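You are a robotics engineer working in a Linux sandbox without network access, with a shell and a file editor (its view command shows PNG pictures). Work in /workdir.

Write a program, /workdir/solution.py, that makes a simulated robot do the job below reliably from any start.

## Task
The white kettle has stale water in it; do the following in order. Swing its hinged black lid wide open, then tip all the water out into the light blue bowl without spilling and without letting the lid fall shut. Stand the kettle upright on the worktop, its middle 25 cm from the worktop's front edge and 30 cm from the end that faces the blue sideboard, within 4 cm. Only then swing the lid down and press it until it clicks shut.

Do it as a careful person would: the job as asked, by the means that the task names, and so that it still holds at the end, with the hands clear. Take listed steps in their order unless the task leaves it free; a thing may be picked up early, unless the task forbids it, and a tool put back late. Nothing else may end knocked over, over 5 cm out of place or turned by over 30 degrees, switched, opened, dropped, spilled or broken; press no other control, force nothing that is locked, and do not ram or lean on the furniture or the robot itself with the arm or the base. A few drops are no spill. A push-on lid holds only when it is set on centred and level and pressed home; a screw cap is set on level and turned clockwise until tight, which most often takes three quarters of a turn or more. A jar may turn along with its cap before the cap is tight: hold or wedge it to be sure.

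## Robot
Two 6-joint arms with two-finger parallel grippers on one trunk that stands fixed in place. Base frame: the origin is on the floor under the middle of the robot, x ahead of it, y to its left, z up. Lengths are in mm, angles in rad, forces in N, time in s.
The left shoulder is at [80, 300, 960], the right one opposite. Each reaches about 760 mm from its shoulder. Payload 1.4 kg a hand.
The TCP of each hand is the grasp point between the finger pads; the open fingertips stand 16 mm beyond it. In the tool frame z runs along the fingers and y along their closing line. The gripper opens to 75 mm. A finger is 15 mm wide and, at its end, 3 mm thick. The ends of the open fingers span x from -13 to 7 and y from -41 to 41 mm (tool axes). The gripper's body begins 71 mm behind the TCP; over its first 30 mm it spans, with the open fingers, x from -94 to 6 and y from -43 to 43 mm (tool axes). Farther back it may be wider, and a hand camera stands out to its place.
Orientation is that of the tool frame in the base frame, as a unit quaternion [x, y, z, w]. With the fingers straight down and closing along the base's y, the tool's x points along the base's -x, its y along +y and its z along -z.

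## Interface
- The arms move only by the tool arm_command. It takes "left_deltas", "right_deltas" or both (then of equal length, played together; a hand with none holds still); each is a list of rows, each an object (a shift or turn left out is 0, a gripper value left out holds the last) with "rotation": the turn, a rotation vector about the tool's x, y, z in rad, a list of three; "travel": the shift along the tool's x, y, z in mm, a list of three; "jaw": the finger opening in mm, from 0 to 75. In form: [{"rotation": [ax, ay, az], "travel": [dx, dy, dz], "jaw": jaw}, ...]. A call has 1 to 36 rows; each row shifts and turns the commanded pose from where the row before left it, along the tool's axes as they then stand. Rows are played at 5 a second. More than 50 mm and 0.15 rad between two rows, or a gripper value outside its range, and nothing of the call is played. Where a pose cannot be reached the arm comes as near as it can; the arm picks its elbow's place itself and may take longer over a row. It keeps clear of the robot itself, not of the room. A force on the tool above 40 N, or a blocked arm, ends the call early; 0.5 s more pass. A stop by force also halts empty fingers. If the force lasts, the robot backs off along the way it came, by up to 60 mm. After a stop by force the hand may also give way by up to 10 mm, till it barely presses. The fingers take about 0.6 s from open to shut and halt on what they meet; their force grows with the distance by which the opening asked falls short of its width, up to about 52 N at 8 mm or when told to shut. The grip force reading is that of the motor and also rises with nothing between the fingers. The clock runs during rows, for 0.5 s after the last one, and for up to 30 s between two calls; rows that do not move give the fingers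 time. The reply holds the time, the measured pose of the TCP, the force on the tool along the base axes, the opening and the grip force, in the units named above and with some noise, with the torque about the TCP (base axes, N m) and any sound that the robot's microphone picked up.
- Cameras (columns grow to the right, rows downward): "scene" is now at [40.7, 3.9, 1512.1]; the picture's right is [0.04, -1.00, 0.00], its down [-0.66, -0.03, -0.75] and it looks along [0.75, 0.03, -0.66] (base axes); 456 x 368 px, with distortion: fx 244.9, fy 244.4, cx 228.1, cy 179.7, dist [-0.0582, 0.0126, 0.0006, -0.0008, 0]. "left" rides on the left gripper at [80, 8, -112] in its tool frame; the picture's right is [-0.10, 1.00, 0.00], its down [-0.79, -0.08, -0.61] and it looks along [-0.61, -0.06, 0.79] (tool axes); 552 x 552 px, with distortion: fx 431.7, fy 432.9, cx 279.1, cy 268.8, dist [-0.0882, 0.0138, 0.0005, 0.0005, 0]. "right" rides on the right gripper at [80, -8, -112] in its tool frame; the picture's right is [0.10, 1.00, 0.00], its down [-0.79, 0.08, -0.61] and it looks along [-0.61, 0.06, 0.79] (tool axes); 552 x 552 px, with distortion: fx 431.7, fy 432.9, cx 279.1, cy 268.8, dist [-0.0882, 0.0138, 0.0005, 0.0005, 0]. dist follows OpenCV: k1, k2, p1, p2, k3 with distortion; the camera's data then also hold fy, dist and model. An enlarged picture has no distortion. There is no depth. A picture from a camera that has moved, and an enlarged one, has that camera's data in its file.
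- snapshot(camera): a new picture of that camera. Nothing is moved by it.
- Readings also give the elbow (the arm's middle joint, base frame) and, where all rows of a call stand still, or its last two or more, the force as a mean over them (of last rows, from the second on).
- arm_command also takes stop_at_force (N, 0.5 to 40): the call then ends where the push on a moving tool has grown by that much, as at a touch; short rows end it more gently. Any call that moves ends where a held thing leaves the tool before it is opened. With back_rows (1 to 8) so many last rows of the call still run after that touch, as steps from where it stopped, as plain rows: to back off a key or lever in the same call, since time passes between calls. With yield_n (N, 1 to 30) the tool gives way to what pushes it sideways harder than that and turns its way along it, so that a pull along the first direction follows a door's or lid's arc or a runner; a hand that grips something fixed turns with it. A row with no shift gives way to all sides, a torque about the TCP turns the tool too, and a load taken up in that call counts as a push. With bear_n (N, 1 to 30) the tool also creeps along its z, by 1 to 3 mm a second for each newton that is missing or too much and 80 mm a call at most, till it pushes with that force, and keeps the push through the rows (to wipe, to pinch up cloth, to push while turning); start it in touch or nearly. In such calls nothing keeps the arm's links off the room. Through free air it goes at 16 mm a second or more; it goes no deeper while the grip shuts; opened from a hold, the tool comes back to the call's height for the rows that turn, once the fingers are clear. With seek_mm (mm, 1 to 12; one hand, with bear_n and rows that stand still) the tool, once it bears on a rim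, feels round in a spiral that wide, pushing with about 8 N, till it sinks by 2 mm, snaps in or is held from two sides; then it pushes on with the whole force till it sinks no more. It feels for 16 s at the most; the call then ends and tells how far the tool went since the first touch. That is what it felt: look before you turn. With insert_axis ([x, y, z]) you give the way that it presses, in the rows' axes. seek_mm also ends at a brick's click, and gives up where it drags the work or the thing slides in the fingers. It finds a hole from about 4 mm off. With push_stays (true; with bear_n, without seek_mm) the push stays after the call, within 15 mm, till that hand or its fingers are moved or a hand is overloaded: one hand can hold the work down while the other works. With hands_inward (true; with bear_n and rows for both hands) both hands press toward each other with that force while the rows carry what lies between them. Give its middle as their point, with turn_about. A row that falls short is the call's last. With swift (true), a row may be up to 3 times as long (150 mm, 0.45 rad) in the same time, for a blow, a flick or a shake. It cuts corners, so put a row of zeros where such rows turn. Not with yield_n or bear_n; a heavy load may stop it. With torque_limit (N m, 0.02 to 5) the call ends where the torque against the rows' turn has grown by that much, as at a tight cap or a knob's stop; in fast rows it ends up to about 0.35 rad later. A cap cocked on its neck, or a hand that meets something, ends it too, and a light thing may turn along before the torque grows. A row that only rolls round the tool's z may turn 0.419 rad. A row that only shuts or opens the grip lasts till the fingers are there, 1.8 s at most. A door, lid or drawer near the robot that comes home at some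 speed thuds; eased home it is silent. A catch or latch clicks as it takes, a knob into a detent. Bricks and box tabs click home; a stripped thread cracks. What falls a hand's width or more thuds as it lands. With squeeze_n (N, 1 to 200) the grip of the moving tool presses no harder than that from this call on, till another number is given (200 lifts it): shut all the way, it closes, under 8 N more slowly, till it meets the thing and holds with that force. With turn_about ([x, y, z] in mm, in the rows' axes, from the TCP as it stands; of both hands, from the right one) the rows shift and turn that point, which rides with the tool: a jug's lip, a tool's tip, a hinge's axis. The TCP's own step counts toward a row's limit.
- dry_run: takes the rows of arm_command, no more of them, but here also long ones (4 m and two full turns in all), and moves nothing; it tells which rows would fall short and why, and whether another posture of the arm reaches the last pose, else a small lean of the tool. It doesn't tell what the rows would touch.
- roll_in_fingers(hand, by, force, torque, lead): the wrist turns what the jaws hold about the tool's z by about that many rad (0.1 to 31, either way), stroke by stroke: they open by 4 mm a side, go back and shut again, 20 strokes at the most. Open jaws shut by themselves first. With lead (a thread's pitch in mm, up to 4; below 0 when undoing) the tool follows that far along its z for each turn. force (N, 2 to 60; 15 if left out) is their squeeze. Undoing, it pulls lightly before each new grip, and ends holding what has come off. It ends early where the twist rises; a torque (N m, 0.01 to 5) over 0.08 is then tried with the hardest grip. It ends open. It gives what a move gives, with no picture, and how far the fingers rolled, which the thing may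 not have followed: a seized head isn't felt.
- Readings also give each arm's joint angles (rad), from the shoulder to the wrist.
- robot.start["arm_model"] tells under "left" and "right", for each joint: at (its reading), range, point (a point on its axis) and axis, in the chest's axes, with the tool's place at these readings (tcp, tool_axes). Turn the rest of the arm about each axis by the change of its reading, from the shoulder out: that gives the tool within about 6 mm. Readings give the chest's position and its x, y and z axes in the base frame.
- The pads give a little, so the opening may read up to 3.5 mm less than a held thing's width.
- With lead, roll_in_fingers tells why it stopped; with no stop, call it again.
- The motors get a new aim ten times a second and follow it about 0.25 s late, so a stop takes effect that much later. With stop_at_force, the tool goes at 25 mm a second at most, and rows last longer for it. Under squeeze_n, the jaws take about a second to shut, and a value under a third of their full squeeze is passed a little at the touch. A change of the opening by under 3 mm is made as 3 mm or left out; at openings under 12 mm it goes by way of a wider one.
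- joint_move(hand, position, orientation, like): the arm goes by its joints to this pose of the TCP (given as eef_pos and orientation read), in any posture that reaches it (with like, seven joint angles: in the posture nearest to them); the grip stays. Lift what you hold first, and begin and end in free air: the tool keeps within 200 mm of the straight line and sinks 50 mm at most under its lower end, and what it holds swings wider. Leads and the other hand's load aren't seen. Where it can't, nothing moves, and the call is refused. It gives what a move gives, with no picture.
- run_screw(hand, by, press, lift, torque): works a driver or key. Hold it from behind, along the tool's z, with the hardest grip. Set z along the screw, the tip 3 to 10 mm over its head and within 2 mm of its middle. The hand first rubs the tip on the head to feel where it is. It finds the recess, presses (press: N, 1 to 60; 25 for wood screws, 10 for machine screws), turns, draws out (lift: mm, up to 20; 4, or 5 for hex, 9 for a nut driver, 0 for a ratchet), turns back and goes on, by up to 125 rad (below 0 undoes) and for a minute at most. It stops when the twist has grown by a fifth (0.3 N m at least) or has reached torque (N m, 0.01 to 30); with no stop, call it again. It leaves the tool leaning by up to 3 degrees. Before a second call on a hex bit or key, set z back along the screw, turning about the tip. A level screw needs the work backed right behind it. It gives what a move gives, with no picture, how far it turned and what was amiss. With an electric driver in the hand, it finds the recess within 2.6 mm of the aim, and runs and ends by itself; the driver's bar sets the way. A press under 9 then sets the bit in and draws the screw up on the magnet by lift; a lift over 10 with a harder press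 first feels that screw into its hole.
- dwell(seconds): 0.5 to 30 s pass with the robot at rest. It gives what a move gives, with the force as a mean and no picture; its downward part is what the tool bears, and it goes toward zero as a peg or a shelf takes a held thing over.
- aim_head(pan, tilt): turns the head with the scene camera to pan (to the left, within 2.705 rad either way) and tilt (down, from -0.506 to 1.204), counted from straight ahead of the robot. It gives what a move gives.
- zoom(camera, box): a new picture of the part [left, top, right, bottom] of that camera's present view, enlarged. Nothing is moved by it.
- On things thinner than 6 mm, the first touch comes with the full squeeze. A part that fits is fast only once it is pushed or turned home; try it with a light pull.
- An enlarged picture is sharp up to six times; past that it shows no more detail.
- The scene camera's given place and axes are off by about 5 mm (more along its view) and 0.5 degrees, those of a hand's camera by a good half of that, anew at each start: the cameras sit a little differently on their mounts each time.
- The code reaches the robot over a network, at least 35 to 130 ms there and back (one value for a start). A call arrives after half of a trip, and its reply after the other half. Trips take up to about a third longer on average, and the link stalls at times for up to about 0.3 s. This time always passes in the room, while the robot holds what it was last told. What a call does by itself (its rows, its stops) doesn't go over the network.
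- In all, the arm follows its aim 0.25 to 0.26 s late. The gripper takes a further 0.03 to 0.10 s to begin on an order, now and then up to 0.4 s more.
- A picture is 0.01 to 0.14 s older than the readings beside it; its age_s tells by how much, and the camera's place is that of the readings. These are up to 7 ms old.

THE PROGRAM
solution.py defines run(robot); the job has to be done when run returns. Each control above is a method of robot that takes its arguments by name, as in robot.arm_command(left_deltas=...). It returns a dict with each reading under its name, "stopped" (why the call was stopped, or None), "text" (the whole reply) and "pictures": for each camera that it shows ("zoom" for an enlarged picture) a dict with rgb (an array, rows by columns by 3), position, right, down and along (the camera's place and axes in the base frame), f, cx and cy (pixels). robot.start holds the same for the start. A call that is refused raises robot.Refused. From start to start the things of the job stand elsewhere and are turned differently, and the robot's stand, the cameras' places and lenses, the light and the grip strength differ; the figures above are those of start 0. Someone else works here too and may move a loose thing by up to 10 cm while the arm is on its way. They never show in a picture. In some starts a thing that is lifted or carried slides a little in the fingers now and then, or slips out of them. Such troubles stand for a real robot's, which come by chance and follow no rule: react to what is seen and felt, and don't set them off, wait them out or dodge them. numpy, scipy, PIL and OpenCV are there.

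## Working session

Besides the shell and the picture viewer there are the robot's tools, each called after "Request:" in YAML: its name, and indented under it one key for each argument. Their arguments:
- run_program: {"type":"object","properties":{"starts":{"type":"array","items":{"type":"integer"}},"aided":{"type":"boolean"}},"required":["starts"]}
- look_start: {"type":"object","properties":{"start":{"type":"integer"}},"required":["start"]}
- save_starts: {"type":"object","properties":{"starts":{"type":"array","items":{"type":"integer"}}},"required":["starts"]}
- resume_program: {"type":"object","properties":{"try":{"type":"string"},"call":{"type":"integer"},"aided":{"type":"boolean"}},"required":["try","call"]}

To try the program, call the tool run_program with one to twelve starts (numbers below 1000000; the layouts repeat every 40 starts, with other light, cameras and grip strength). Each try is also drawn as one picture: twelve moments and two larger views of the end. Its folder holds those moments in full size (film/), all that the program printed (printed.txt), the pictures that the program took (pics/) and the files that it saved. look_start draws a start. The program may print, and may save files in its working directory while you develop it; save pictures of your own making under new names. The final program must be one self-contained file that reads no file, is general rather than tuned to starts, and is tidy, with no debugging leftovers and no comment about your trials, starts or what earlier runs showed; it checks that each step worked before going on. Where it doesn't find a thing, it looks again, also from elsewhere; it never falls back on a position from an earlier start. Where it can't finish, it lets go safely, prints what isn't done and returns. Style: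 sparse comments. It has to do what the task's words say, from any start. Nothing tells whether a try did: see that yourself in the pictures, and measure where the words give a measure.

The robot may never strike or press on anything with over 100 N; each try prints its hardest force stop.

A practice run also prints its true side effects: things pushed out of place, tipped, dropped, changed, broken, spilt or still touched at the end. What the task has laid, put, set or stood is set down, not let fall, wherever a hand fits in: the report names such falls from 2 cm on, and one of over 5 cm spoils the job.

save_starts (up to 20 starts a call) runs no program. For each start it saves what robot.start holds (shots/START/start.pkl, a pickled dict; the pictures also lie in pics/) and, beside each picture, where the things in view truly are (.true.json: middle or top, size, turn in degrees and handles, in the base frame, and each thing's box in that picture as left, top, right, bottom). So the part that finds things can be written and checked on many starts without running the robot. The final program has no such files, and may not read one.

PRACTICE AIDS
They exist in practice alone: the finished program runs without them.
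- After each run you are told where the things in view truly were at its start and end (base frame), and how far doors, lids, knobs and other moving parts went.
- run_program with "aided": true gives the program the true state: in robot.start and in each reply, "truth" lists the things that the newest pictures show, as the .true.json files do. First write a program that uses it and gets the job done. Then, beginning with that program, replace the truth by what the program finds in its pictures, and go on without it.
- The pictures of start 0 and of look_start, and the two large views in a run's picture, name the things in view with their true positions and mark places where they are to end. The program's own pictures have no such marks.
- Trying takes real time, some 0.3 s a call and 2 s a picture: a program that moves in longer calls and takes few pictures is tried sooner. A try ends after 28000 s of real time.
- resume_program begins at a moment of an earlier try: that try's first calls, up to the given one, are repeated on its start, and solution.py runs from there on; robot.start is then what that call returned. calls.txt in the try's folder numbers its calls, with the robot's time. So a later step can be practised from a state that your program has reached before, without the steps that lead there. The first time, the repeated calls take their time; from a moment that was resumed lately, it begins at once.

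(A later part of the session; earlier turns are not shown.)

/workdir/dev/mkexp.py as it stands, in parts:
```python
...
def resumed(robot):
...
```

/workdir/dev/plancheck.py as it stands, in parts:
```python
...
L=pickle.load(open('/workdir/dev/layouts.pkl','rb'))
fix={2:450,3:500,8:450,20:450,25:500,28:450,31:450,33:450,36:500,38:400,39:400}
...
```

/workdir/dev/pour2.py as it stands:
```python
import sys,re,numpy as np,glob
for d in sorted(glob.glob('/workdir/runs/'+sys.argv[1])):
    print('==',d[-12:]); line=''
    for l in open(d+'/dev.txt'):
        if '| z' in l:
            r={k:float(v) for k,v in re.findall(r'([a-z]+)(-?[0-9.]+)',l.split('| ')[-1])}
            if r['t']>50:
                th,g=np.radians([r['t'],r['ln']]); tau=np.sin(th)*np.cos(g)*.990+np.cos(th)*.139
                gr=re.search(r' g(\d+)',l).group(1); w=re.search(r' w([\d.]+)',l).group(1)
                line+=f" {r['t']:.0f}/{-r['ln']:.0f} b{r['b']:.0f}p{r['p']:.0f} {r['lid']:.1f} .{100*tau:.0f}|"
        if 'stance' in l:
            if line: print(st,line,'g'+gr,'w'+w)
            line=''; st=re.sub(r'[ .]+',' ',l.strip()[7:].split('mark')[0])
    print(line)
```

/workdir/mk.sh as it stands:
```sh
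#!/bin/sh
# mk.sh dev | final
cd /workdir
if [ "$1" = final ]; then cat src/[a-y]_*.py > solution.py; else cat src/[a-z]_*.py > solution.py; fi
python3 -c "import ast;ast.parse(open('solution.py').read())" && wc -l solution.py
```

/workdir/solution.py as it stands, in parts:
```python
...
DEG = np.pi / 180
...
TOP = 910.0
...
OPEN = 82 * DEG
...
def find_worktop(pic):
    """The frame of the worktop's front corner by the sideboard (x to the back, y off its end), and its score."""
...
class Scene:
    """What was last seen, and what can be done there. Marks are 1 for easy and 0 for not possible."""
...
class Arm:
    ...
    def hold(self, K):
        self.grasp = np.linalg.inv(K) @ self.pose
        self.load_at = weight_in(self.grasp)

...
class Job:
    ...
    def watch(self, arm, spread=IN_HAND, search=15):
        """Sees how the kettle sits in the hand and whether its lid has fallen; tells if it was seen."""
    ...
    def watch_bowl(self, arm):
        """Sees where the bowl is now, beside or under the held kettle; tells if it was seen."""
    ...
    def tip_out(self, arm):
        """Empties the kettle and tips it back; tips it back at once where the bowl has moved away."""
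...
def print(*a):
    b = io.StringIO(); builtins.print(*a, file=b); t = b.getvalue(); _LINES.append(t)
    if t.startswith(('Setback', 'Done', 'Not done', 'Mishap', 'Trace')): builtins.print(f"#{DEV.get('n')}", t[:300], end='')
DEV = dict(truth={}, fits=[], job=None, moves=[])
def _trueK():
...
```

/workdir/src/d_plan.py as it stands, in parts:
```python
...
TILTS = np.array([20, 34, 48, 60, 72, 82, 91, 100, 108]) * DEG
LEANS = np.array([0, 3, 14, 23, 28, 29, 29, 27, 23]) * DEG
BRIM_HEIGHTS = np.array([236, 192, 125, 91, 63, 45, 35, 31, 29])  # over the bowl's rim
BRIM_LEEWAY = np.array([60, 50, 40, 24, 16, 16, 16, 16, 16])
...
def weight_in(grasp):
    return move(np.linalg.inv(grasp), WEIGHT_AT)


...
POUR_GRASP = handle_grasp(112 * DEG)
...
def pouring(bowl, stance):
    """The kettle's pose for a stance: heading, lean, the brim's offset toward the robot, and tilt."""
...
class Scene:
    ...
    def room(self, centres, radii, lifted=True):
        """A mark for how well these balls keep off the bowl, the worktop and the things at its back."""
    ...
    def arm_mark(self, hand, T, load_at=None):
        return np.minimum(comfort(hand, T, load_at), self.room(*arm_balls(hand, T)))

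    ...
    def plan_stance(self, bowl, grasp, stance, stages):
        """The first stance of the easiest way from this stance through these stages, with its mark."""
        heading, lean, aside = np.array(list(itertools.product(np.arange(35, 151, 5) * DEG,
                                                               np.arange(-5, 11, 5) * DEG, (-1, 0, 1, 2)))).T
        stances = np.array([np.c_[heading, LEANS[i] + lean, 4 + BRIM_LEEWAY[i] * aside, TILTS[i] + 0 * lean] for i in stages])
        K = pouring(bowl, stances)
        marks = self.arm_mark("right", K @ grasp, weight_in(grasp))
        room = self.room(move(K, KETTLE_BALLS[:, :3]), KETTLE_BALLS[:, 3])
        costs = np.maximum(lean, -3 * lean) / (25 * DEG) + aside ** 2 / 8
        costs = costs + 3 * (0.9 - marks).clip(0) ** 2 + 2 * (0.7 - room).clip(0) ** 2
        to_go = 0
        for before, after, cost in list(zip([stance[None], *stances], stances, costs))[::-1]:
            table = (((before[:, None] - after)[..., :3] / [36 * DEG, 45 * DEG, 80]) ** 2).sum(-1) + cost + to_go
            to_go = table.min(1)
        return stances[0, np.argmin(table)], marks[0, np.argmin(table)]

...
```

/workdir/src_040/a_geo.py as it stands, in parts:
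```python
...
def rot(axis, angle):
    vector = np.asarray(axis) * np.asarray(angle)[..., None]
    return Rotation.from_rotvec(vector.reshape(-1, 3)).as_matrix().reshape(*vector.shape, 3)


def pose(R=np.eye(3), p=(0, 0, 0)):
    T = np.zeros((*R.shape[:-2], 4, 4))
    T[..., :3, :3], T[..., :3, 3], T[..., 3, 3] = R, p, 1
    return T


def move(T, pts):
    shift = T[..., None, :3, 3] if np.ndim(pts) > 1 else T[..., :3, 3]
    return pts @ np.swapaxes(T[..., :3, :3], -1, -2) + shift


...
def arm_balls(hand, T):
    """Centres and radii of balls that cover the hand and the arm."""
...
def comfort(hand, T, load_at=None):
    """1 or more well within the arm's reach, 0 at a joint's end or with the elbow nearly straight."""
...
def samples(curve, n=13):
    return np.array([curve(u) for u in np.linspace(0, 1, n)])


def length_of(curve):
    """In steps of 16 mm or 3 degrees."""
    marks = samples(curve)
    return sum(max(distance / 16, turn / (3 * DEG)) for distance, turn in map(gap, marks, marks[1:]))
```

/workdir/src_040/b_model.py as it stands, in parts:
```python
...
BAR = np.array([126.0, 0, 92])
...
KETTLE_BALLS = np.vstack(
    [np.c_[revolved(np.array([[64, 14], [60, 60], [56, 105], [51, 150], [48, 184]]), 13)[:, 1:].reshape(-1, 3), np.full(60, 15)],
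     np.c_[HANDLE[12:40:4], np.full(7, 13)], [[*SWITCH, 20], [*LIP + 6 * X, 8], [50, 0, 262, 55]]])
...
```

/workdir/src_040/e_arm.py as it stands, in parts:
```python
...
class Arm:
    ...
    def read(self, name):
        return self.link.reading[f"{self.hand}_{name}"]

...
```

```bash
cd /workdir && for s in 1030 5038 5003 6007; do echo == $s; grep -n -B3 -m1 "stance" runs/047_start$s/dev.txt | cut -c1-220; grep -m3 "find_worktop\|find_bowl" runs/047_start$s/dev.txt; done; grep -A12 -m3 "stance" runs/047_start1030/dev.txt | cut -c1-200 | tail -42
```

```text
== 1030
75-   #71 t126 r 0r p[ 525   16 1116] e[ 0  0 -5][0 0 0] ld1.08 lag119 F[ 8  9 -7] w19.9 g50 | z107 t3 ln22 lid81.8 b21 p14
76-   #72 t127 r 0r p[ 519   12 1132] e[ 1  0 -3][0 0 0] ld1.08 lag116 F[ -3  -6 -16] w19.9 g50 | z125 t2 ln32 lid81.8 b21 p14
77-  watch K(570,121,129 y-124 t2) lip-bowl [ 51. 408. 323.] shares [0.72] ls 0.73 moved [ 5  2 -4][0 1 0] | true (566,120,125 y-125 t2) err [-1  1  5][ 1 -1  1] lid 81.8
78:  stance [65.  0.  4. 20.] mark 2.58
  find_worktop [440. 459.] score 0.71 -0.5
  find_bowl [ 568. -220.] score 0.51 [566.0, -222.0, 951.0]
  find_bowl [ 568. -220.] score 0.51 [566.0, -222.0, 951.0]
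== 5038
112-   #106 t208 r 0r p[ 545  -19 1129] e[-1  1 -1][0 0 0] ld1.16 lag125 F[  1   1 -15] w20.0 g54 | z111 t3 ln32 lid81.8 b23 p12
113-   #107 t209 r 0r p[ 543  -24 1144] e[-1  1  0][0 0 0] ld1.17 lag122 F[ -6  -7 -18] w20.0 g54 | z127 t3 ln41 lid81.8 b23 p12
114-  watch K(602,70,132 y-130 t2) lip-bowl [-89. 382. 327.] shares [0.76] ls 0.78 moved [ 3  4 -4][0 1 0] | true (602,79,128 y-130 t3) err [-5 -8  5][ 0 -1  1] lid 81.8
115:  stance [55.  0. 64. 20.] mark 1.34
  find_worktop [485. 394.] score 0.66 -0.5
  find_bowl [ 748. -250.] score 0.42 [749.0, -238.0, 951.0]
  find_bowl [ 748. -250.] score 0.43 [749.0, -238.0, 951.0]
== 5003
94-   #89 t165 r 0r p[ 525   45 1140] e[0 0 2][0 0 0] ld1.09 lag129 F[ 8  8 -9] w20.2 g50 | z113 t3 ln41 lid81.8 b24 p10
95-   #90 t166 r 0r p[ 521   42 1153] e[ 0 -1  1][0 0 0] ld1.09 lag128 F[ -4  -6 -17] w20.2 g51 | z127 t3 ln44 lid81.8 b24 p10
96-  watch K(574,141,133 y-119 t1) lip-bowl [-173.  349.  328.] shares [0.73] ls 0.76 moved [ 4  1 -4][0 1 0] | true (573,141,127 y-121 t3) err [-7  1  8][ 0 -2  2] lid 81.8
97:  stance [60.  5. 64. 20.] mark 0.64
  find_worktop [482. 503.] score 0.72 0.5
  find_bowl [ 788. -137.] score 0.45 [781.0, -139.0, 951.0]
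  find_bowl [ 790. -137.] score 0.46 [781.0, -139.0, 951.0]
== 6007
75-   #71 t122 r 0r p[ 556   83 1111] e[ 0  0 -7][-1  0  0] ld1.16 lag155 F[  1   1 -14] w19.9 g58 | z106 t3 ln35 lid81.8 b23 p14
76-   #72 t123 r 0r p[ 550   80 1124] e[ 0  0 -7][-1  0  0] ld1.17 lag156 F[  2   1 -14] w19.9 g58 | z119 t3 ln39 lid81.8 b23 p14
77-  watch K(525,197,125 y-98 t1) lip-bowl [-87. 488. 320.] shares [0.73] ls 0.66 moved [ 4  1 -2][0 0 0] | true (539,198,120 y-98 t3) err [-19  -4   7][ 1 -1  0] lid 81.8
78:  stance [75.  0.  4. 20.] mark 0.78
  find_worktop [423. 448.] score 0.79 0.0
  find_bowl [ 625. -209.] score 0.54 [639.0, -210.0, 951.0]
  find_bowl [ 625. -210.] score 0.54 [639.0, -210.0, 951.0]
  stance [65.  0.  4. 20.] mark 2.58
   #74 t128 r 0r p[ 514   -2 1146] e[-3  1  9][ 1 -1  0] ld1.08 lag105 F[ 2  4 -8] w19.9 g50 | z140 t2 ln29 lid81.8 b21 p13
   #75 t129 r 0r p[ 515  -20 1143] e[-1 -2  4][ 0  0 -1] ld1.08 lag108 F[ 9 13 -2] w19.9 g49 | z133 t3 ln14 lid81.8 b21 p13
   #76 t130 r 0r p[ 513  -33 1147] e[-2  0  5][ 0  0 -1] ld1.09 lag105 F[ 7 10 -4] w19.9 g50 | z136 t4 ln14 lid81.8 b21 p13
   #77 t131 r 0r p[ 512  -48 1145] e[-1  0  2][0 0 0] ld1.09 lag107 F[ 7  9 -5] w19.9 g50 | z134 t5 ln12 lid81.8 b21 p13
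   #78 t132 r 0r p[ 512  -62 1149] e[-1  0  3][0 0 0] ld1.09 lag105 F[ 5  7 -5] w19.9 g50 | z137 t5 ln14 lid81.8 b21 p13
   #79 t133 r 0r p[ 510  -78 1149] e[-1 -1  2][0 0 0] ld1.09 lag106 F[ 8  9 -3] w19.9 g50 | z135 t6 ln12 lid81.8 b21 p13
   #80 t134 r 0r p[ 509  -93 1151] e[-1 -1  2][0 0 0] ld1.10 lag106 F[ 9  9 -3] w19.9 g50 | z136 t6 ln11 lid81.8 b21 p13
   #81 t134 r 0r p[ 509 -108 1154] e[ 0 -1  3][ 1 -1  0] ld1.09 lag104 F[ 8  8 -3] w19.9 g50 | z140 t6 ln11 lid81.8 b21 p13
   #82 t135 r 0r p[ 508 -122 1155] e[1 0 2][0 0 0] ld1.09 lag105 F[ 9  8 -3] w19.9 g50 | z138 t7 ln7 lid81.7 b21 p13
   #83 t136 r 0r p[ 507 -136 1157] e[0 0 2][0 0 0] ld1.08 lag104 F[ 6  6 -5] w19.9 g50 | z139 t8 ln7 lid81.7 b21 p13
  watch K(547,-33,141 y-121 t7) lip-bowl [ 36. 272. 326.] shares [0.79] ls 0.77 moved [ 2  0 -1][ 0  1 -1] | true (542,-35,139 y-122 t8) err [1 0 4][ 1 -1  1] lid 81.7
   #85 t138 r 0r p[ 506 -151 1160] e[0 1 2][0 0 0] ld1.08 lag104 F[ 6  4 -6] w19.9 g49 | z141 t8 ln8 lid81.7 b21 p13
--
  stance [70.  3.  4. 34.] mark 2.33
   #108 t156 r 0r p[ 487 -430 1197] e[-2  1  1][0 0 0] ld1.11 lag97 F[ -7   3 -18] w19.9 g50 | z155 t23 ln3 lid81.5 b21 p11
   #109 t157 r 0r p[ 490 -434 1201] e[-1 -1  3][0 0 0] ld1.11 lag94 F[ -5   1 -15] w19.9 g50 | z155 t25 ln1 lid81.5 b21 p11
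   #110 t158 r 0r p[ 493 -434 1200] e[0 0 1][0 0 0] ld1.10 lag95 F[ -3   1 -16] w19.9 g50 | z151 t28 ln1 lid81.4 b21 p11
   #111 t159 r 0r p[ 496 -436 1202] e[0 0 2][0 0 0] ld1.10 lag95 F[ -5   2 -15] w19.9 g50 | z150 t31 ln-0 lid81.3 b20 p12
   #112 t160 r 0r p[ 498 -435 1203] e[-1  0  0][0 0 0] ld1.09 lag96 F[ -4   0 -14] w19.9 g50 | z148 t34 ln-1 lid81.3 b20 p11
  watch K(500,-382,147 y-113 t34) lip-bowl [ -2.  -0. 266.] shares [0.66] ls 0.57 moved [0 2 0][0 1 0] | true (498,-384,148 y-112 t34) err [ 1  2 -1][ 0 -1  0] lid 81.3
  find_bowl [ 566. -220.] score 0.89 [566.0, -222.0, 951.0]
  stance [80. 14.  4. 48.] mark 3.08
   #115 t161 r 0r p[ 502 -435 1207] e[0 0 7][ 0 -1  0] ld1.09 lag91 F[ 1  0 -7] w19.9 g50 | z149 t37 ln-4 lid81.2 b20 p11
   #116 t162 r 0r p[ 507 -436 1197] e[1 0 0][0 1 0] ld1.09 lag99 F[ 2 -1 -6] w19.9 g50 | z137 t40 ln-5 lid81.2 b20 p11
   #117 t163 r 0r p[ 514 -435 1189] e[ 4 -1 -5][0 1 0] ld1.10 lag107 F[ 5 -2 -4] w19.9 g50 | z126 t43 ln-6 lid81.2 b19 p11
   #118 t164 r 0r p[ 517 -433 1188] e[ 4  0 -2][0 1 0] ld1.11 lag109 F[ 8 -4 -3] w19.9 g50 | z123 t45 ln-9 lid81.1 b19 p11
   #119 t165 r 0r p[ 519 -432 1184] e[ 2 -1 -2][0 1 0] ld1.12 lag113 F[ 7 -2 -6] w19.9 g50 | z118 t49 ln-11 lid81.0 b20 p11
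  watch K(526,-416,116 y-118 t48) lip-bowl [ 12.  -5. 190.] shares [0.77] ls 0.72 moved [-4  5 -3][0 1 1] | true (525,-419,119 y-118 t48) err [-1  3 -1][0 0 1] lid 81.0
  find_bowl [ 566. -220.] score 0.86 [566.0, -222.0, 951.0]
  stance [85. 23.  4. 60.] mark 3.68
   #122 t166 r 0r p[ 518 -429 1187] e[ 2  0 -1][0 0 0] ld1.12 lag114 F[ 9 -2 -5] w19.9 g50 | z120 t50 ln-13 lid81.0 b19 p11
   #123 t167 r 0r p[ 518 -425 1189] e[ 2  0 -1][0 0 0] ld1.13 lag116 F[ 8 -2 -4] w19.9 g50 | z123 t53 ln-15 lid81.0 b19 p11
   #124 t168 r 0r p[ 518 -422 1192] e[1 0 0][0 0 0] ld1.12 lag117 F[ 7 -2 -6] w19.9 g50 | z124 t55 ln-16 lid81.0 b18 p10
   #125 t169 r 0r p[ 518 -419 1194] e[1 0 1][0 0 0] ld1.13 lag118 F[ 6 -1 -4] w19.9 g50 | z127 t58 ln-17 lid81.0 b17 p9
```

```bash
cd /workdir && cat > dev/exp_tip.py <<'EOF'

def setup(robot):
    job = resumed(robot); arm = job.arms['right']
    job.corner = find_worktop(job.overview)[0]
    K = _trueK(); b = DEV['truth']['bowl']['centre']
    job.scene = Scene(job.corner, np.array([b[0], b[1], TOP]), K, OPEN, [])
    arm.hold(K); job.watch(arm); job.watch_bowl(arm)
    return job, arm
def summary():
    line = ''; st = ''
    import re
    for l in ''.join(_LINES).split('\n'):
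        if '| z' in l:
            r = {k: float(v) for k, v in re.findall(r'([a-z]+)(-?[0-9.]+)', l.split('| ')[-1])}
            if r['t'] > 55:
                th, g = np.radians([r['t'], r['ln']]); tau = np.sin(th) * np.cos(g) * .990 + np.cos(th) * .139
                line += f" {r['t']:.0f}/{-r['ln']:.0f} b{r['b']:.0f} {r['lid']:.1f} .{100*tau:.0f}|"; t = re.search(r' t(\d+)', l).group(1)
        if 'stance' in l:
            if line: builtins.print(st, line, 't' + t)
            line = ''; st = re.sub(r'[ .]+', ' ', l.strip()[7:].split('mark')[0])
EOF
cat > /tmp/e1.py <<'EOF'
def run(robot):
    global LEANS
    LEANS = np.array([0, 3, 12, 19, 22, 22, 22, 22, 23]) * DEG
    job, arm = setup(robot)
    job.tip_out(arm); summary()
EOF
cat dev/exp_tip.py /tmp/e1.py > /tmp/e.py; python3 dev/mkexp.py runs/047_start1030 73 /tmp/e.py; tail -5 solution.py
```

```text
def _run(robot):
    global LEANS
    LEANS = np.array([0, 3, 12, 19, 22, 22, 22, 22, 23]) * DEG
    job, arm = setup(robot)
    job.tip_out(arm); summary()
```

Request:
resume_program:
  try: "047_start1030"
  call: 73
  aided: true

```text
start 1030: the program ran to its end; ended at 127 s after 0 calls; force stops 0; side effects: kettle is still touched; picture: runs/048_start1030/film.png
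truly, at the start (base frame, mm): kettle lid middle [608.0, 152.0, 1109.0], turned to -0.0 degrees (shut 0.0, open 82.0); kettle middle [588.0, 132.0, 1008.0], turned -134.0 degrees; bowl middle [566.0, -222.0, 951.0], turned -59.0 degrees; left sink counter worktop top [738.0, 73.0, 910.0], turned -90.0 degrees; kettle switch middle [502.0, 181.0, 932.0], turned to -0.0 degrees (shut 0.0, open 14.0); sink counter cupboard door middle [477.0, 128.0, 515.0], turned to 0.0 degrees (shut 0.0, open 94.0)
truly, at the end (base frame, mm): kettle lid middle [547.0, 81.0, 1293.0], turned to 81.8 degrees (shut 0.0, open 82.0); kettle middle [552.0, 96.0, 1134.0], turned -125.0 degrees; bowl middle [566.0, -222.0, 951.0], turned -59.0 degrees; kettle switch middle [456.0, 130.0, 1061.0], turned to 0.0 degrees (shut 0.0, open 14.0); spray bottle trigger middle [908.0, -40.0, 1135.0], turned to -0.0 degrees (shut 0.0, open 20.0); spray bottle middle [908.0, -76.0, 1045.0], turned -90.0 degrees
truly, parts that move: kettle lid turns from 0 (shut) to 82 (open) degrees: -0 at the start, -0 to 82 on the way, 81.8 at the end; kettle switch turns from 0 (shut) to 14 (open) degrees: -0 at the start, -0 to -0 on the way, 0 at the end; sink counter cupboard door turns from 0 (shut) to 94 (open) degrees: 0 at the start, 0 to 0 on the way, 0 at the end; spray bottle trigger turns from 0 (shut) to 20 (open) degrees: -0 at the start, -0 to -0 on the way, -0 at the end
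#None Traceback (most recent call last):
  File "solution.py", line 1358, in run
    try: _run(robot)
         ~~~~^^^^^^^
  File "solution.py", line 1401, in _run
    job, arm = setup(robot)
               ~~~~~^^^^^^^
  File "solution.py", line 1380, in setup
    job = resumed(robot); arm = job.arms['riTraceback (most recent call last):
  File "solution.py", line 1358, in run
    try: _run(robot)
         ~~~~^^^^^^^
  File "solution.py", line 1401, in _run
    job, arm = setup(robot)
               ~~~~~^^^^^^^
  File "solution.py", line 1380, in setup
    job = resumed(robot); arm = job.arms['right']
  File "solution.py", line 1366, in resumed
    job=Job(robot); DEV['n']=73
  File "solution.py", line 1354, in _i
    _init(self, robot); DEV['job'] = self
    ~~~~~^^^^^^^^^^^^^
  File "solution.py", line 933, in __init__
    self.arms = {hand: Arm(self.link, hand) for hand in SIDE}
                       ~~~^^^^^^^^^^^^^^^^^
  File "solution.py", line 799, in __init__
    self.picture()
    ~~~~~~~~~~~~^^
  File "solution.py", line 818, in picture
    pic, opening = dict(self.link.reading["pictures"][self.hand]), self.read("gripper_width")
                        ~~~~~~~~~~~~~~~~~~~~~~~~~~~~~^^^^^^^^^^^
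KeyError: 'left'
```

```bash
cd /workdir && sed -i 's/^    job = resumed(robot); arm = job.arms/    Arm.picture = lambda self: None\n    job = resumed(robot); arm = job.arms/' dev/exp_tip.py && cat dev/exp_tip.py /tmp/e1.py > /tmp/e.py; python3 dev/mkexp.py runs/047_start1030 72 /tmp/e.py
```

```text
(no output)
```

Request:
resume_program:
  try: "047_start1030"
  call: 72
  aided: true

```text
start 1030: the program ran to its end; ended at 226 s after 121 calls; force stops 0; side effects: kettle is still touched; picture: runs/049_start1030/film.png
truly, at the start (base frame, mm): kettle lid middle [608.0, 152.0, 1109.0], turned to -0.0 degrees (shut 0.0, open 82.0); kettle middle [588.0, 132.0, 1008.0], turned -134.0 degrees; bowl middle [566.0, -222.0, 951.0], turned -59.0 degrees; left sink counter worktop top [738.0, 73.0, 910.0], turned -90.0 degrees; kettle switch middle [502.0, 181.0, 932.0], turned to -0.0 degrees (shut 0.0, open 14.0); sink counter cupboard door middle [477.0, 128.0, 515.0], turned to 0.0 degrees (shut 0.0, open 94.0)
truly, at the end (base frame, mm): kettle lid middle [586.0, -329.0, 1322.0], turned to 81.3 degrees (shut 0.0, open 82.0); kettle middle [590.0, -363.0, 1166.0], turned -81.0 degrees; bowl middle [566.0, -222.0, 951.0], turned -59.0 degrees; left sink counter worktop top [738.0, 73.0, 910.0], turned -90.0 degrees; kettle switch middle [503.0, -427.0, 1104.0], turned to -0.0 degrees (shut 0.0, open 14.0); tap spout middle [900.0, -600.0, 1182.0], turned to 0.0 degrees (shut 0.0, open 60.0); plug middle [972.0, -410.0, 926.0], turned -90.0 degrees
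truly, parts that move: kettle lid turns from 0 (shut) to 82 (open) degrees: -0 at the start, -0 to 82 on the way, 81.3 at the end; kettle switch turns from 0 (shut) to 14 (open) degrees: -0 at the start, -0 to -0 on the way, -0 at the end; sink counter cupboard door turns from 0 (shut) to 94 (open) degrees: 0 at the start, 0 to 0 on the way, 0 at the end; spray bottle trigger turns from 0 (shut) to 20 (open) degrees: -0 at the start, -0 to -0 on the way, -0 at the end; tap spout turns from 0 (shut) to 60 (open) degrees: 0 at the start, 0 to 0 on the way, 0 at the end
[85 19 4 60 ]   58/16 b19 81.0 .88| 60/17 b18 81.0 .89| t171
[95 22 4 72 ]   63/17 b17 80.9 .91| 65/18 b17 80.9 .91| 67/18 b16 80.9 .92| 70/19 b15 80.9 .93| 72/19 b14 80.9 .93| t176
[100 22 4 82 ]   74/19 b14 80.9 .94| 76/19 b14 80.9 .94| 79/20 b14 80.9 .94| 82/21 b13 80.9 .93| t180
[110 22 4 91 ]   83/21 b13 80.9 .93| 86/20 b13 80.9 .94| 87/20 b13 80.8 .94| 89/21 b13 80.8 .93| 91/21 b13 80.8 .92| t185
[120 22 4 100 ]   93/22 b13 80.8 .91| 95/22 b13 80.8 .90| 97/23 b13 80.8 .89| 99/23 b13 80.9 .88| 101/23 b14 80.9 .87| t190
[130 23 4 108 ]   103/23 b14 80.9 .86| 104/23 b14 80.9 .85| 106/23 b14 80.9 .84| 108/24 b14 81.0 .82| t194
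[125 22 4 91 ]   106/21 b12 81.0 .85| 103/21 b11 81.0 .87| 100/20 b11 81.0 .89| 97/20 b11 81.0 .91| 94/20 b11 81.0 .92| 91/19 b11 80.9 .93| t204
[120 22 4 72 ]   88/19 b11 80.9 .94| 85/20 b11 80.9 .94| 82/20 b11 80.9 .94| 79/20 b10 80.9 .94| 76/21 b10 80.9 .93| 73/21 b10 80.9 .92| t210
[110 12 4 48 ]   70/20 b10 80.9 .92| 67/18 b10 80.9 .92| 64/17 b10 80.9 .91| 62/16 b11 80.9 .91| 59/15 b11 80.9 .89| 56/14 b11 80.9 .87| t216
```

```bash
cd /workdir && sed -i 's/LEANS = np.array(.*/LEANS = np.array([0, 3, 8, 13, 15, 15, 15, 15, 18]) * DEG/' /tmp/e1.py && cat dev/exp_tip.py /tmp/e1.py > /tmp/e.py; python3 dev/mkexp.py runs/047_start1030 72 /tmp/e.py
```

```text
(no output)
```

Request:
resume_program:
  try: "047_start1030"
  call: 72
  aided: true

```text
start 1030: the program ran to its end; ended at 236 s after 132 calls; force stops 0; side effects: kettle is still touched; picture: runs/050_start1030/film.png
truly, at the start (base frame, mm): kettle lid middle [608.0, 152.0, 1109.0], turned to -0.0 degrees (shut 0.0, open 82.0); kettle middle [588.0, 132.0, 1008.0], turned -134.0 degrees; bowl middle [566.0, -222.0, 951.0], turned -59.0 degrees; left sink counter worktop top [738.0, 73.0, 910.0], turned -90.0 degrees; kettle switch middle [502.0, 181.0, 932.0], turned to -0.0 degrees (shut 0.0, open 14.0); sink counter cupboard door middle [477.0, 128.0, 515.0], turned to 0.0 degrees (shut 0.0, open 94.0)
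truly, at the end (base frame, mm): kettle lid middle [576.0, -331.0, 1322.0], turned to 81.4 degrees (shut 0.0, open 82.0); kettle middle [577.0, -366.0, 1166.0], turned -86.0 degrees; bowl middle [566.0, -222.0, 951.0], turned -59.0 degrees; left sink counter worktop top [738.0, 73.0, 910.0], turned -90.0 degrees; kettle switch middle [483.0, -421.0, 1104.0], turned to -0.0 degrees (shut 0.0, open 14.0); tap spout middle [900.0, -600.0, 1182.0], turned to 0.0 degrees (shut 0.0, open 60.0)
truly, parts that move: kettle lid turns from 0 (shut) to 82 (open) degrees: -0 at the start, -0 to 81.8 on the way, 81.4 at the end; kettle switch turns from 0 (shut) to 14 (open) degrees: -0 at the start, -0 to -0 on the way, -0 at the end; sink counter cupboard door turns from 0 (shut) to 94 (open) degrees: 0 at the start, 0 to 0 on the way, 0 at the end; spray bottle trigger turns from 0 (shut) to 20 (open) degrees: -0 at the start, -0 to -0 on the way, -0 at the end; tap spout turns from 0 (shut) to 60 (open) degrees: 0 at the start, 0 to 0 on the way, 0 at the end
[55 13 4 60 ]   57/12 b20 81.0 .89| 60/14 b20 80.9 .90| t171
[55 15 4 72 ]   63/14 b20 80.9 .92| 66/15 b20 80.9 .93| 69/15 b20 80.9 .94| 72/16 b20 80.9 .95| t175
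[55 15 4 82 ]   75/16 b19 80.9 .96| 78/16 b20 80.8 .96| 80/16 b20 80.8 .96| 82/15 b19 80.8 .97| t179
[55 15 4 91 ]   86/15 b20 80.8 .96| 88/16 b20 80.8 .96| 92/15 b19 80.7 .95| t182
[ 95 15 4 100 ]   92/17 b19 80.7 .94| 93/17 b19 80.7 .94| 93/17 b19 80.7 .94| 94/17 b19 80.7 .93| 95/18 b19 80.6 .93| 95/18 b18 80.6 .93| 95/18 b18 80.6 .93| 97/18 b18 80.6 .92| 97/19 b17 80.6 .91| 98/19 b17 80.6 .91| 99/19 b17 80.6 .90| 100/19 b17 80.6 .90| 101/19 b17 80.6 .89| 101/20 b17 80.6 .89| t195
[115 28 4 108 ]   102/21 b17 80.6 .88| 103/21 b16 80.6 .87| 104/22 b16 80.6 .86| 105/22 b14 80.6 .85| 106/23 b13 80.7 .84| 107/25 b14 80.7 .82| 108/26 b13 80.7 .80| 108/27 b14 80.8 .80| t202
[110 15 4 91 ]   106/25 b14 81.0 .82| 104/24 b14 81.0 .84| 102/21 b14 81.0 .88| 99/20 b14 81.0 .90| 96/18 b14 81.0 .92| 94/16 b14 80.9 .94| 92/14 b13 80.9 .96| t214
[105 15 4 72 ]   89/14 b13 80.9 .96| 86/15 b14 80.9 .96| 82/15 b14 80.9 .97| 79/15 b14 80.8 .97| 76/15 b14 80.8 .96| 73/15 b14 80.8 .96| t220
[100 8 4 48 ]   70/14 b14 80.8 .95| 67/13 b14 80.8 .94| 64/12 b14 80.7 .93| 61/11 b14 80.7 .92| 58/10 b14 80.7 .90| 56/10 b14 80.7 .89| t225
```

```bash
cd /workdir && python3 - <<'EOF'
p='src/d_plan.py'; s=open(p).read()
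s=s.replace("LEANS = np.array([0, 3, 14, 23, 28, 29, 29, 27, 23]) * DEG","LEANS = np.array([0, 3, 10, 18, 21, 21, 21, 22, 23]) * DEG\nLEAN_LEEWAY = np.array([5, 5, 5, 3, 2, 2, 2, 3, 5]) * DEG")
old=s[s.index("        heading, lean, aside = np.array(list(itertools.product("):s.index("        K = pouring(bowl, stances)")]
new='''        heading, lean, aside = np.array(list(itertools.product(np.arange(35, 151, 5) * DEG, *[(-1, 0, 1, 2)] * 2))).T
        stances = np.array([np.c_[heading, LEANS[i] + LEAN_LEEWAY[i] * lean, 4 + BRIM_LEEWAY[i] * aside, TILTS[i] + 0 * lean]
                            for i in stages])
'''
s=s.replace(old,new)
s=s.replace("""        costs = np.maximum(lean, -3 * lean) / (25 * DEG) + aside ** 2 / 8
        costs = costs + 3 * (0.9 - marks).clip(0) ** 2 + 2 * (0.7 - room).clip(0) ** 2
""","""        costs = abs(lean) / 5 + aside ** 2 / 8 + 3 * (0.9 - marks).clip(0) ** 2 + 2 * (0.7 - room).clip(0) ** 2
""")
open(p,'w').write(s)
EOF
cat > dev/leancheck.py <<'EOF'
# pour plans (there and back) with a slipped grasp: leancheck.py beta_slip pitch_slip [all]
exec(open('/workdir/dev/plancheck.py').read().split('for s,l in L.items():')[0])
import os
if os.environ.get('SET'): exec(os.environ['SET'])
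slip,pitch=float(sys.argv[1])*DEG,float(sys.argv[2])*DEG
rows=[]
for s,l in L.items():
    W=pose(p=(430 if l['W'][0,3]<455 else 480, fix.get(s,round((l['W'][1,3]-5)/50)*50),TOP))
    sc=Scene(W,np.r_[l['B'][:2],TOP],l['K'],OPEN,[])
    g=POUR_GRASP; st=np.array([65*DEG,0,40,0]); S=[];M=[];N=[];W=[]
    def go(st,stages):
        to,m=sc.plan_stance(sc.bowl,g,st,stages); S.append(to); M.append(m)
        c=lambda u: pouring(sc.bowl,st+(to-st)*u)@g
        N.append(int(length_of(c)/1.1)+1); W.append(sc.arm_mark('right',samples(c,7),weight_in(g)).min() if st[3]>0 else 9); return to
    for i in range(len(TILTS)):
        u=np.clip((i-2)/3,0,1)
        g=pose(rot(Z,-slip*u)@rot(X,pitch*u),BAR)@pose(p=-BAR)@POUR_GRASP
        st=go(st,range(i,len(TILTS)))
    back=[6,4,2,0]
    while back: st=go(st,back); back.pop(0)
    S=np.array(S); rm=sc.room(move(pouring(sc.bowl,S),KETTLE_BALLS[:,:3]),KETTLE_BALLS[:,3]).min()
    rows.append((min(W),sum(N[4:8]),f"{s} {np.round(l['B'][:2]).astype(int)} h{(S[2:11,0]/DEG).round().astype(int)} l{(S[3:11,1]/DEG).round().astype(int)} a{S[3:11,2].astype(int)} n{sum(N[4:8])},{sum(N[9:11])} m{min(M):.2f}@{np.argmin(M)} w{min(W):.2f}@{np.argmin(W)} r{rm:.2f}"))
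z=g[:3,2]; print('beta %.0f pitch %.0f'%(np.degrees(np.arctan2(z[1],z[0]))%360-90,-np.degrees(np.arcsin(z[2]))), 'mean n %.1f'%np.mean([r[1] for r in rows]))
for r in sorted(rows)[:40 if len(sys.argv)>3 else 4]: print(r[2])
print('longest'); 
for r in sorted(rows,key=lambda r:-r[1])[:3]: print(r[2])
EOF
python3 dev/leancheck.py 0 0 > /tmp/a.txt & python3 dev/leancheck.py 10 8 > /tmp/b.txt; wait; cat /tmp/a.txt /tmp/b.txt
```

```text
beta 21 pitch 16 mean n 17.8
3 [ 781 -139] h[ 70  75  80  85  90  95 120  90  80] l[18 23 23 25 25 33 25 23] a[52 36 36 36 36 20 36 36] n16,19 m0.60@0 w0.23@12 r0.02
18 [ 731 -218] h[ 60  65  70  75  80  85 110  85  70] l[18 21 21 21 22 33 21 21] a[4 4 4 4 4 4 4 4] n16,19 m0.58@8 w0.25@12 r0.04
33 [ 652 -195] h[ 75  80  90 100 110 120 130 120 105] l[18 21 21 21 22 28 21 21] a[4 4 4 4 4 4 4 4] n20,15 m0.74@12 w0.29@12 r0.56
27 [ 762 -255] h[ 60  65  70  75  85  95 110  90  75] l[18 21 21 21 22 33 21 21] a[28 20 20 20 20 20 20 20] n18,18 m0.68@1 w0.36@12 r0.11
longest
33 [ 652 -195] h[ 75  80  90 100 110 120 130 120 105] l[18 21 21 21 22 28 21 21] a[4 4 4 4 4 4 4 4] n20,15 m0.74@12 w0.29@12 r0.56
2 [ 709 -234] h[ 60  70  80  85  95 105 115 100  85] l[18 21 21 21 22 33 21 21] a[ 4  4  4  4  4 20  4  4] n19,17 m0.71@1 w0.36@12 r0.50
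4 [ 545 -221] h[ 80  85  90 100 110 120 125 120 110] l[18 21 21 21 22 28 21 21] a[4 4 4 4 4 4 4 4] n19,13 m0.81@8 w0.81@8 r0.56
beta 10 pitch 9 mean n 17.9
20 [ 740 -222] h[ 60  65  70  80  90 100 105  90  80] l[18 21 21 21 22 33 21 21] a[ 4  4  4  4 20 20  4  4] n19,16 m0.52@8 w0.52@8 r0.41
3 [ 781 -139] h[ 70  75  75  80  85 100 115  90  85] l[18 21 21 21 22 33 21 21] a[52 20 20 20 20 20 20 20] n18,17 m0.60@0 w0.54@8 r0.04
36 [ 774 -199] h[ 65  70  75  80  85  95 115  90  85] l[18 21 21 21 22 28 21 21] a[28  4  4  4 20 20 20 20] n17,16 m0.59@7 w0.55@8 r0.06
38 [ 749 -238] h[ 65  70  75  85  90 100 115  90  80] l[18 21 21 21 22 28 21 21] a[ 4  4  4  4 20  4  4  4] n18,17 m0.76@12 w0.58@12 r0.08
longest
2 [ 709 -234] h[ 60  65  75  85  95 105 115 100  90] l[18 21 21 21 22 28 21 21] a[ 4  4  4  4  4 20  4  4] n20,15 m0.71@1 w0.71@1 r0.49
33 [ 652 -195] h[ 75  80  90 100 110 120 130 120 105] l[18 21 21 21 22 23 21 21] a[4 4 4 4 4 4 4 4] n20,15 m0.96@8 w0.96@8 r0.50
8 [ 654 -160] h[ 85  90 100 110 120 125 130 120 105] l[18 21 21 21 22 23 21 21] a[4 4 4 4 4 4 4 4] n19,15 m0.81@1 w0.81@1 r0.50
```

```bash
cd /workdir && python3 dev/leancheck.py -5 -2 > /tmp/a.txt & cd /workdir && python3 dev/leancheck.py 22 12 > /tmp/b.txt; wait; cat /tmp/a.txt /tmp/b.txt; grep stance runs/050_start1030/dev.txt | tr '\n' ' '; cat > /tmp/bar.py <<'EOF'
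exec(open('/workdir/dev/lib.py').read())
bowl=np.array([566,-222,910.]); g=POUR_GRASP
hs=np.arange(45,141,10)
for tilt in (72,82,91,100,108):
  for lean in (15,21):
    st=np.array([[h*DEG,lean*DEG,4,tilt*DEG] for h in hs]); T=pouring(bowl,st)@g
    sc=Scene(pose(p=(430,450,910)),bowl,np.eye(4),OPEN,[])
    print(tilt,lean,'comfort',comfort('right',T,weight_in(g)).round(1),'room',sc.room(*arm_balls('right',T)).round(1))
EOF
python3 /tmp/bar.py
```

```text
beta 26 pitch 18 mean n 18.1
18 [ 731 -218] h[60 65 65 75 80 80 80 75 70] l[18 21 21 21 22 18 21 21] a[ 4  4  4  4  4 20 20 20] n16,12 m0.21@8 w0.21@8 r0.42
2 [ 709 -234] h[ 60  65  75  85  95 105 115  95  80] l[18 21 21 21 22 33 21 21] a[ 4  4  4  4  4 20  4  4] n20,18 m0.66@8 w0.22@12 r0.50
8 [ 654 -160] h[ 85  90  95 100 110 120 130 115 100] l[18 21 21 21 22 33 21 21] a[4 4 4 4 4 4 4 4] n18,17 m0.81@1 w0.24@12 r0.56
3 [ 781 -139] h[ 70  75  80  85  90  95 120  95  80] l[21 25 25 25 28 33 25 25] a[52 36 36 36 36 20 36 36] n16,18 m0.46@6 w0.25@12 r0.02
longest
0 [ 549 -199] h[ 85  90 100 110 120 130 140 125 110] l[18 21 21 21 22 28 21 21] a[4 4 4 4 4 4 4 4] n20,16 m0.82@8 w0.78@8 r0.56
1 [ 545 -112] h[ 90 100 110 120 130 140 150 135 120] l[18 21 21 21 22 28 21 21] a[4 4 4 4 4 4 4 4] n20,16 m0.80@12 w0.72@12 r0.56
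2 [ 709 -234] h[ 60  65  75  85  95 105 115  95  80] l[18 21 21 21 22 33 21 21] a[ 4  4  4  4  4 20  4  4] n20,18 m0.66@8 w0.22@12 r0.50
beta -2 pitch 5 mean n 16.9
5 [661 -86] h[ 75  80  85  90 100 110 120 105 100] l[18 21 21 21 22 23 21 21] a[ 4  4  4  4 20 20  4  4] n18,13 m0.58@8 w0.58@8 r0.25
0 [ 549 -199] h[ 85  95 100 100 105 110 115 115 115] l[18 21 21 21 22 23 21 21] a[4 4 4 4 4 4 4 4] n16,12 m0.59@8 w0.59@8 r0.50
24 [ 551 -278] h[ 80  85  90  90  95 100 105 105 105] l[18 21 21 21 22 23 21 21] a[4 4 4 4 4 4 4 4] n16,12 m0.59@8 w0.59@8 r0.50
3 [ 781 -139] h[ 70  70  75  80  90 105 110  90  85] l[18 21 21 21 22 33 21 21] a[28 20 20 20 20 20 20 20] n19,16 m0.60@0 w0.60@1 r0.07
longest
2 [ 709 -234] h[ 60  65  75  85  95 105 110 100  90] l[18 21 21 21 22 23 21 21] a[4 4 4 4 4 4 4 4] n20,14 m0.71@1 w0.71@1 r0.44
3 [ 781 -139] h[ 70  70  75  80  90 105 110  90  85] l[18 21 21 21 22 33 21 21] a[28 20 20 20 20 20 20 20] n19,16 m0.60@0 w0.60@1 r0.07
18 [ 731 -218] h[ 60  65  70  75  85 100 110  85  80] l[18 21 21 21 22 23 21 21] a[4 4 4 4 4 4 4 4] n19,16 m0.68@8 w0.68@8 r0.04
  stance [60.  0.  4. 20.] mark 2.78   stance [60.  3.  4. 34.] mark 2.65   stance [55.  8.  4. 48.] mark 3.06   stance [55. 13.  4. 60.] mark 2.76   stance [55. 15.  4. 72.] mark 2.02   stance [55. 15.  4. 82.] mark 1.68   stance [55. 15.  4. 91.] mark 1.37   stance [ 95.  15.   4. 100.] mark 0.61   stance [115.  28.   4. 108.] mark 0.66   stance [110.  15.   4.  91.] mark 1.51   stance [105.  15.   4.  72.] mark 3.03   stance [100.   8.   4.  48.] mark 2.07   stance [95.  0.  4. 20.] mark 0.93 72 15 comfort [0.5 1.8 3.2 3.3 3.2 3.  2.7 2.3 1.7 1. ] room [5.7 5.6 5.3 4.9 4.3 3.8 3.3 2.8 2.3 1.9]
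72 21 comfort [-0.   1.5  2.9  3.7  3.6  3.4  3.1  2.8  2.3  1.7] room [5.8 5.7 5.5 5.1 4.6 4.  3.5 3.  2.5 2. ]
82 15 comfort [0.1 1.4 2.7 3.  2.7 2.5 2.3 2.2 2.  1.8] room [5.4 5.3 5.1 4.7 4.3 3.8 3.4 3.  2.6 2.2]
82 21 comfort [-0.3  1.2  2.5  2.7  2.6  2.6  2.5  2.5  2.4  2.3] room [5.5 5.5 5.3 5.  4.5 4.1 3.6 3.2 2.8 2.4]
91 15 comfort [-0.3  1.   2.3  2.   1.8  1.7  1.6  1.5  1.3  1.2] room [5.  5.  4.9 4.6 4.2 3.9 3.5 3.2 2.9 2.6]
91 21 comfort [0.  1.1 1.7 1.7 1.7 1.7 1.7 1.7 1.7 1.7] room [5.2 5.2 5.1 4.8 4.5 4.1 3.8 3.4 3.1 2.7]
100 15 comfort [-0.6  0.8  1.2  1.   0.9  0.8  0.8  0.7  0.7  0.6] room [4.6 4.7 4.7 4.4 4.2 3.9 3.7 3.4 3.2 2.9]
100 21 comfort [-4.7 -0.1  0.4  0.6  0.7  0.8  0.9  0.9  1.   1.1] room [4.8 4.9 4.9 4.7 4.4 4.2 3.9 3.6 3.3 3. ]
108 15 comfort [-0.7  0.2  0.1  0.1  0.1  0.   0.   0.   0.   0. ] room [4.2 4.4 4.4 4.3 4.1 4.  3.8 3.6 3.4 3.2]
108 21 comfort [-4.3 -1.8 -0.8 -0.4 -0.2 -0.   0.1  0.2  0.4  0.5] room [4.4 4.6 4.7 4.5 4.4 4.2 4.  3.8 3.5 3.3]
```

```bash
cd /workdir && ./mk.sh dev
```

```text
1362 solution.py
```

Request:
run_program:
  starts: [1030,5038,5003,6007,3018,4034]
  aided: true

```text
start 1030: the program ran to its end; ended at 396 s after 339 calls; force stops 0; side effects: none; picture: runs/051_start1030/film.png
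truly, at the start (base frame, mm): kettle lid middle [608.0, 152.0, 1109.0], turned to -0.0 degrees (shut 0.0, open 82.0); kettle middle [588.0, 132.0, 1008.0], turned -134.0 degrees; bowl middle [566.0, -222.0, 951.0], turned -59.0 degrees; left sink counter worktop top [738.0, 73.0, 910.0], turned -90.0 degrees; kettle switch middle [502.0, 181.0, 932.0], turned to -0.0 degrees (shut 0.0, open 14.0); sink counter cupboard door middle [477.0, 128.0, 515.0], turned to 0.0 degrees (shut 0.0, open 94.0)
truly, at the end (base frame, mm): kettle lid middle [684.0, 167.0, 1109.0], turned to -0.0 degrees (shut 0.0, open 82.0); kettle middle [674.0, 141.0, 1008.0], turned -109.0 degrees; bowl middle [566.0, -222.0, 951.0], turned -59.0 degrees
truly, parts that move: kettle lid turns from 0 (shut) to 82 (open) degrees: -0 at the start, -0 to 82 on the way, -0 at the end; kettle switch turns from 0 (shut) to 14 (open) degrees: -0 at the start, -0 to -0 on the way, 0 at the end; sink counter cupboard door turns from 0 (shut) to 94 (open) degrees: 0 at the start, 0 to 0 on the way, 0 at the end; spray bottle trigger turns from 0 (shut) to 20 (open) degrees: -0 at the start, -0 to -0 on the way, -0 at the end; tap spout turns from 0 (shut) to 60 (open) degrees: 0 at the start, 0 to 0 on the way, 0 at the end
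#339 Done: the kettle is empty, stands on its place, and its lid has clicked shut.

start 5038: the program ran to its end; ended at 454 s after 364 calls; force stops 0; side effects: none; picture: runs/051_start5038/film.png
truly, at the start (base frame, mm): kettle lid middle [638.0, 109.0, 1109.0], turned to -0.0 degrees (shut 0.0, open 82.0); kettle middle [629.0, 135.0, 1008.0], turned 111.0 degrees; bowl middle [749.0, -238.0, 951.0], turned -8.0 degrees; left sink counter worktop top [788.0, 23.0, 910.0], turned -90.0 degrees
truly, at the end (base frame, mm): kettle lid middle [721.0, 120.0, 1109.0], turned to -0.0 degrees (shut 0.0, open 82.0); kettle middle [707.0, 96.0, 1008.0], turned -120.0 degrees; bowl middle [749.0, -238.0, 951.0], turned -8.0 degrees
truly, parts that move: kettle lid turns from 0 (shut) to 82 (open) degrees: -0 at the start, -0 to 82 on the way, -0 at the end; kettle switch turns from 0 (shut) to 14 (open) degrees: -0 at the start, -0 to -0 on the way, 0 at the end; spray bottle trigger turns from 0 (shut) to 20 (open) degrees: -0 at the start, -0 to -0 on the way, -0 at the end; tap spout turns from 0 (shut) to 60 (open) degrees: 0 at the start, 0 to 0 on the way, 0 at the end
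#364 Done: the kettle is empty, stands on its place, and its lid has clicked shut.

start 5003: the program ran to its end; ended at 408 s after 339 calls; force stops 0; side effects: none; picture: runs/051_start5003/film.png
truly, at the start (base frame, mm): kettle lid middle [642.0, 130.0, 1109.0], turned to -0.0 degrees (shut 0.0, open 82.0); kettle middle [661.0, 150.0, 1008.0], turned 47.0 degrees; bowl middle [781.0, -139.0, 951.0], turned -12.0 degrees; sink counter cupboard door middle [527.0, 178.0, 515.0], turned to 0.0 degrees (shut 0.0, open 94.0)
truly, at the end (base frame, mm): kettle lid middle [730.0, 214.0, 1109.0], turned to -0.0 degrees (shut 0.0, open 82.0); kettle middle [720.0, 188.0, 1008.0], turned -111.0 degrees; bowl middle [781.0, -139.0, 951.0], turned -12.0 degrees
truly, parts that move: kettle lid turns from 0 (shut) to 82 (open) degrees: -0 at the start, -0 to 82 on the way, -0 at the end; sink counter cupboard door turns from 0 (shut) to 94 (open) degrees: 0 at the start, 0 to 0 on the way, 0 at the end; spray bottle trigger turns from 0 (shut) to 20 (open) degrees: -0 at the start, -0 to -0 on the way, -0 at the end; kettle switch turns from 0 (shut) to 14 (open) degrees: 0 at the start, 0 to 0 on the way, 0 at the end; tap spout turns from 0 (shut) to 60 (open) degrees: 0 at the start, 0 to 0 on the way, 0 at the end
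#339 Done: the kettle is empty, stands on its place, and its lid has clicked shut.

start 6007: the program ran to its end; ended at 423 s after 349 calls; force stops 0; side effects: none; picture: runs/051_start6007/film.png
truly, at the start (base frame, mm): kettle lid middle [585.0, 231.0, 1109.0], turned to -0.0 degrees (shut 0.0, open 82.0); kettle middle [592.0, 204.0, 1008.0], turned -73.0 degrees; bowl middle [639.0, -210.0, 951.0], turned 87.0 degrees; left sink counter worktop top [738.0, 73.0, 910.0], turned -90.0 degrees; kettle switch middle [507.0, 153.0, 932.0], turned to -0.0 degrees (shut 0.0, open 14.0); sink counter cupboard door middle [477.0, 128.0, 515.0], turned to 0.0 degrees (shut 0.0, open 94.0)
truly, at the end (base frame, mm): kettle lid middle [684.0, 165.0, 1109.0], turned to -0.0 degrees (shut 0.0, open 82.0); kettle middle [674.0, 139.0, 1008.0], turned -110.0 degrees; bowl middle [639.0, -210.0, 951.0], turned 87.0 degrees
truly, parts that move: kettle lid turns from 0 (shut) to 82 (open) degrees: -0 at the start, -0 to 82 on the way, -0 at the end; kettle switch turns from 0 (shut) to 14 (open) degrees: -0 at the start, -0 to -0 on the way, 0 at the end; sink counter cupboard door turns from 0 (shut) to 94 (open) degrees: 0 at the start, 0 to 0 on the way, 0 at the end; spray bottle trigger turns from 0 (shut) to 20 (open) degrees: -0 at the start, -0 to -0 on the way, -0 at the end; tap spout turns from 0 (shut) to 60 (open) degrees: 0 at the start, 0 to 0 on the way, 0 at the end
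#265 Setback: the hand does not find the kettle where the head saw it.
#328 Setback: the hand does not find the kettle where the head saw it.
#349 Done: the kettle is empty, stands on its place, and its lid has clicked shut.

start 3018: the program ran to its end; ended at 386 s after 299 calls; force stops 0; side effects: none; picture: runs/051_start3018/film.png
truly, at the start (base frame, mm): kettle lid middle [585.0, 62.0, 1109.0], turned to -0.0 degrees (shut 0.0, open 82.0); kettle middle [587.0, 90.0, 1008.0], turned 86.0 degrees; bowl middle [731.0, -218.0, 951.0], turned -89.0 degrees; left sink counter worktop top [738.0, -27.0, 910.0], turned -90.0 degrees
truly, at the end (base frame, mm): kettle lid middle [685.0, 62.0, 1109.0], turned to -0.0 degrees (shut 0.0, open 82.0); kettle middle [673.0, 37.0, 1008.0], turned -114.0 degrees; bowl middle [731.0, -218.0, 951.0], turned -89.0 degrees; left sink counter worktop top [738.0, -27.0, 910.0], turned -90.0 degrees
truly, parts that move: kettle lid turns from 0 (shut) to 82 (open) degrees: -0 at the start, -0 to 82 on the way, -0 at the end; spray bottle trigger turns from 0 (shut) to 20 (open) degrees: -0 at the start, -0 to -0 on the way, -0 at the end; kettle switch turns from 0 (shut) to 14 (open) degrees: 0 at the start, 0 to 0 on the way, 0 at the end; tap spout turns from 0 (shut) to 60 (open) degrees: 0 at the start, 0 to 0 on the way, 0 at the end
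#299 Done: the kettle is empty, stands on its place, and its lid has clicked shut.

start 4034: the program ran to its end; ended at 316 s after 273 calls; force stops 0; side effects: none; picture: runs/051_start4034/film.png
truly, at the start (base frame, mm): kettle lid middle [637.0, 181.0, 1109.0], turned to -0.0 degrees (shut 0.0, open 82.0); kettle middle [609.0, 184.0, 1008.0], turned 174.0 degrees; bowl middle [589.0, -136.0, 951.0], turned -46.0 degrees; left sink counter worktop top [738.0, 73.0, 910.0], turned -90.0 degrees; kettle switch middle [594.0, 283.0, 932.0], turned to -0.0 degrees (shut 0.0, open 14.0); sink counter cupboard door middle [477.0, 128.0, 515.0], turned to 0.0 degrees (shut 0.0, open 94.0)
truly, at the end (base frame, mm): kettle lid middle [686.0, 172.0, 1109.0], turned to -0.0 degrees (shut 0.0, open 82.0); kettle middle [680.0, 145.0, 1008.0], turned -100.0 degrees; bowl middle [589.0, -136.0, 951.0], turned -46.0 degrees
truly, parts that move: kettle lid turns from 0 (shut) to 82 (open) degrees: -0 at the start, -0 to 82 on the way, -0 at the end; kettle switch turns from 0 (shut) to 14 (open) degrees: -0 at the start, -0 to -0 on the way, 0 at the end; sink counter cupboard door turns from 0 (shut) to 94 (open) degrees: 0 at the start, 0 to 0 on the way, 0 at the end; spray bottle trigger turns from 0 (shut) to 20 (open) degrees: -0 at the start, -0 to -0 on the way, -0 at the end; tap spout turns from 0 (shut) to 60 (open) degrees: 0 at the start, 0 to 0 on the way, 0 at the end
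#273 Done: the kettle is empty, stands on its place, and its lid has clicked shut.
```

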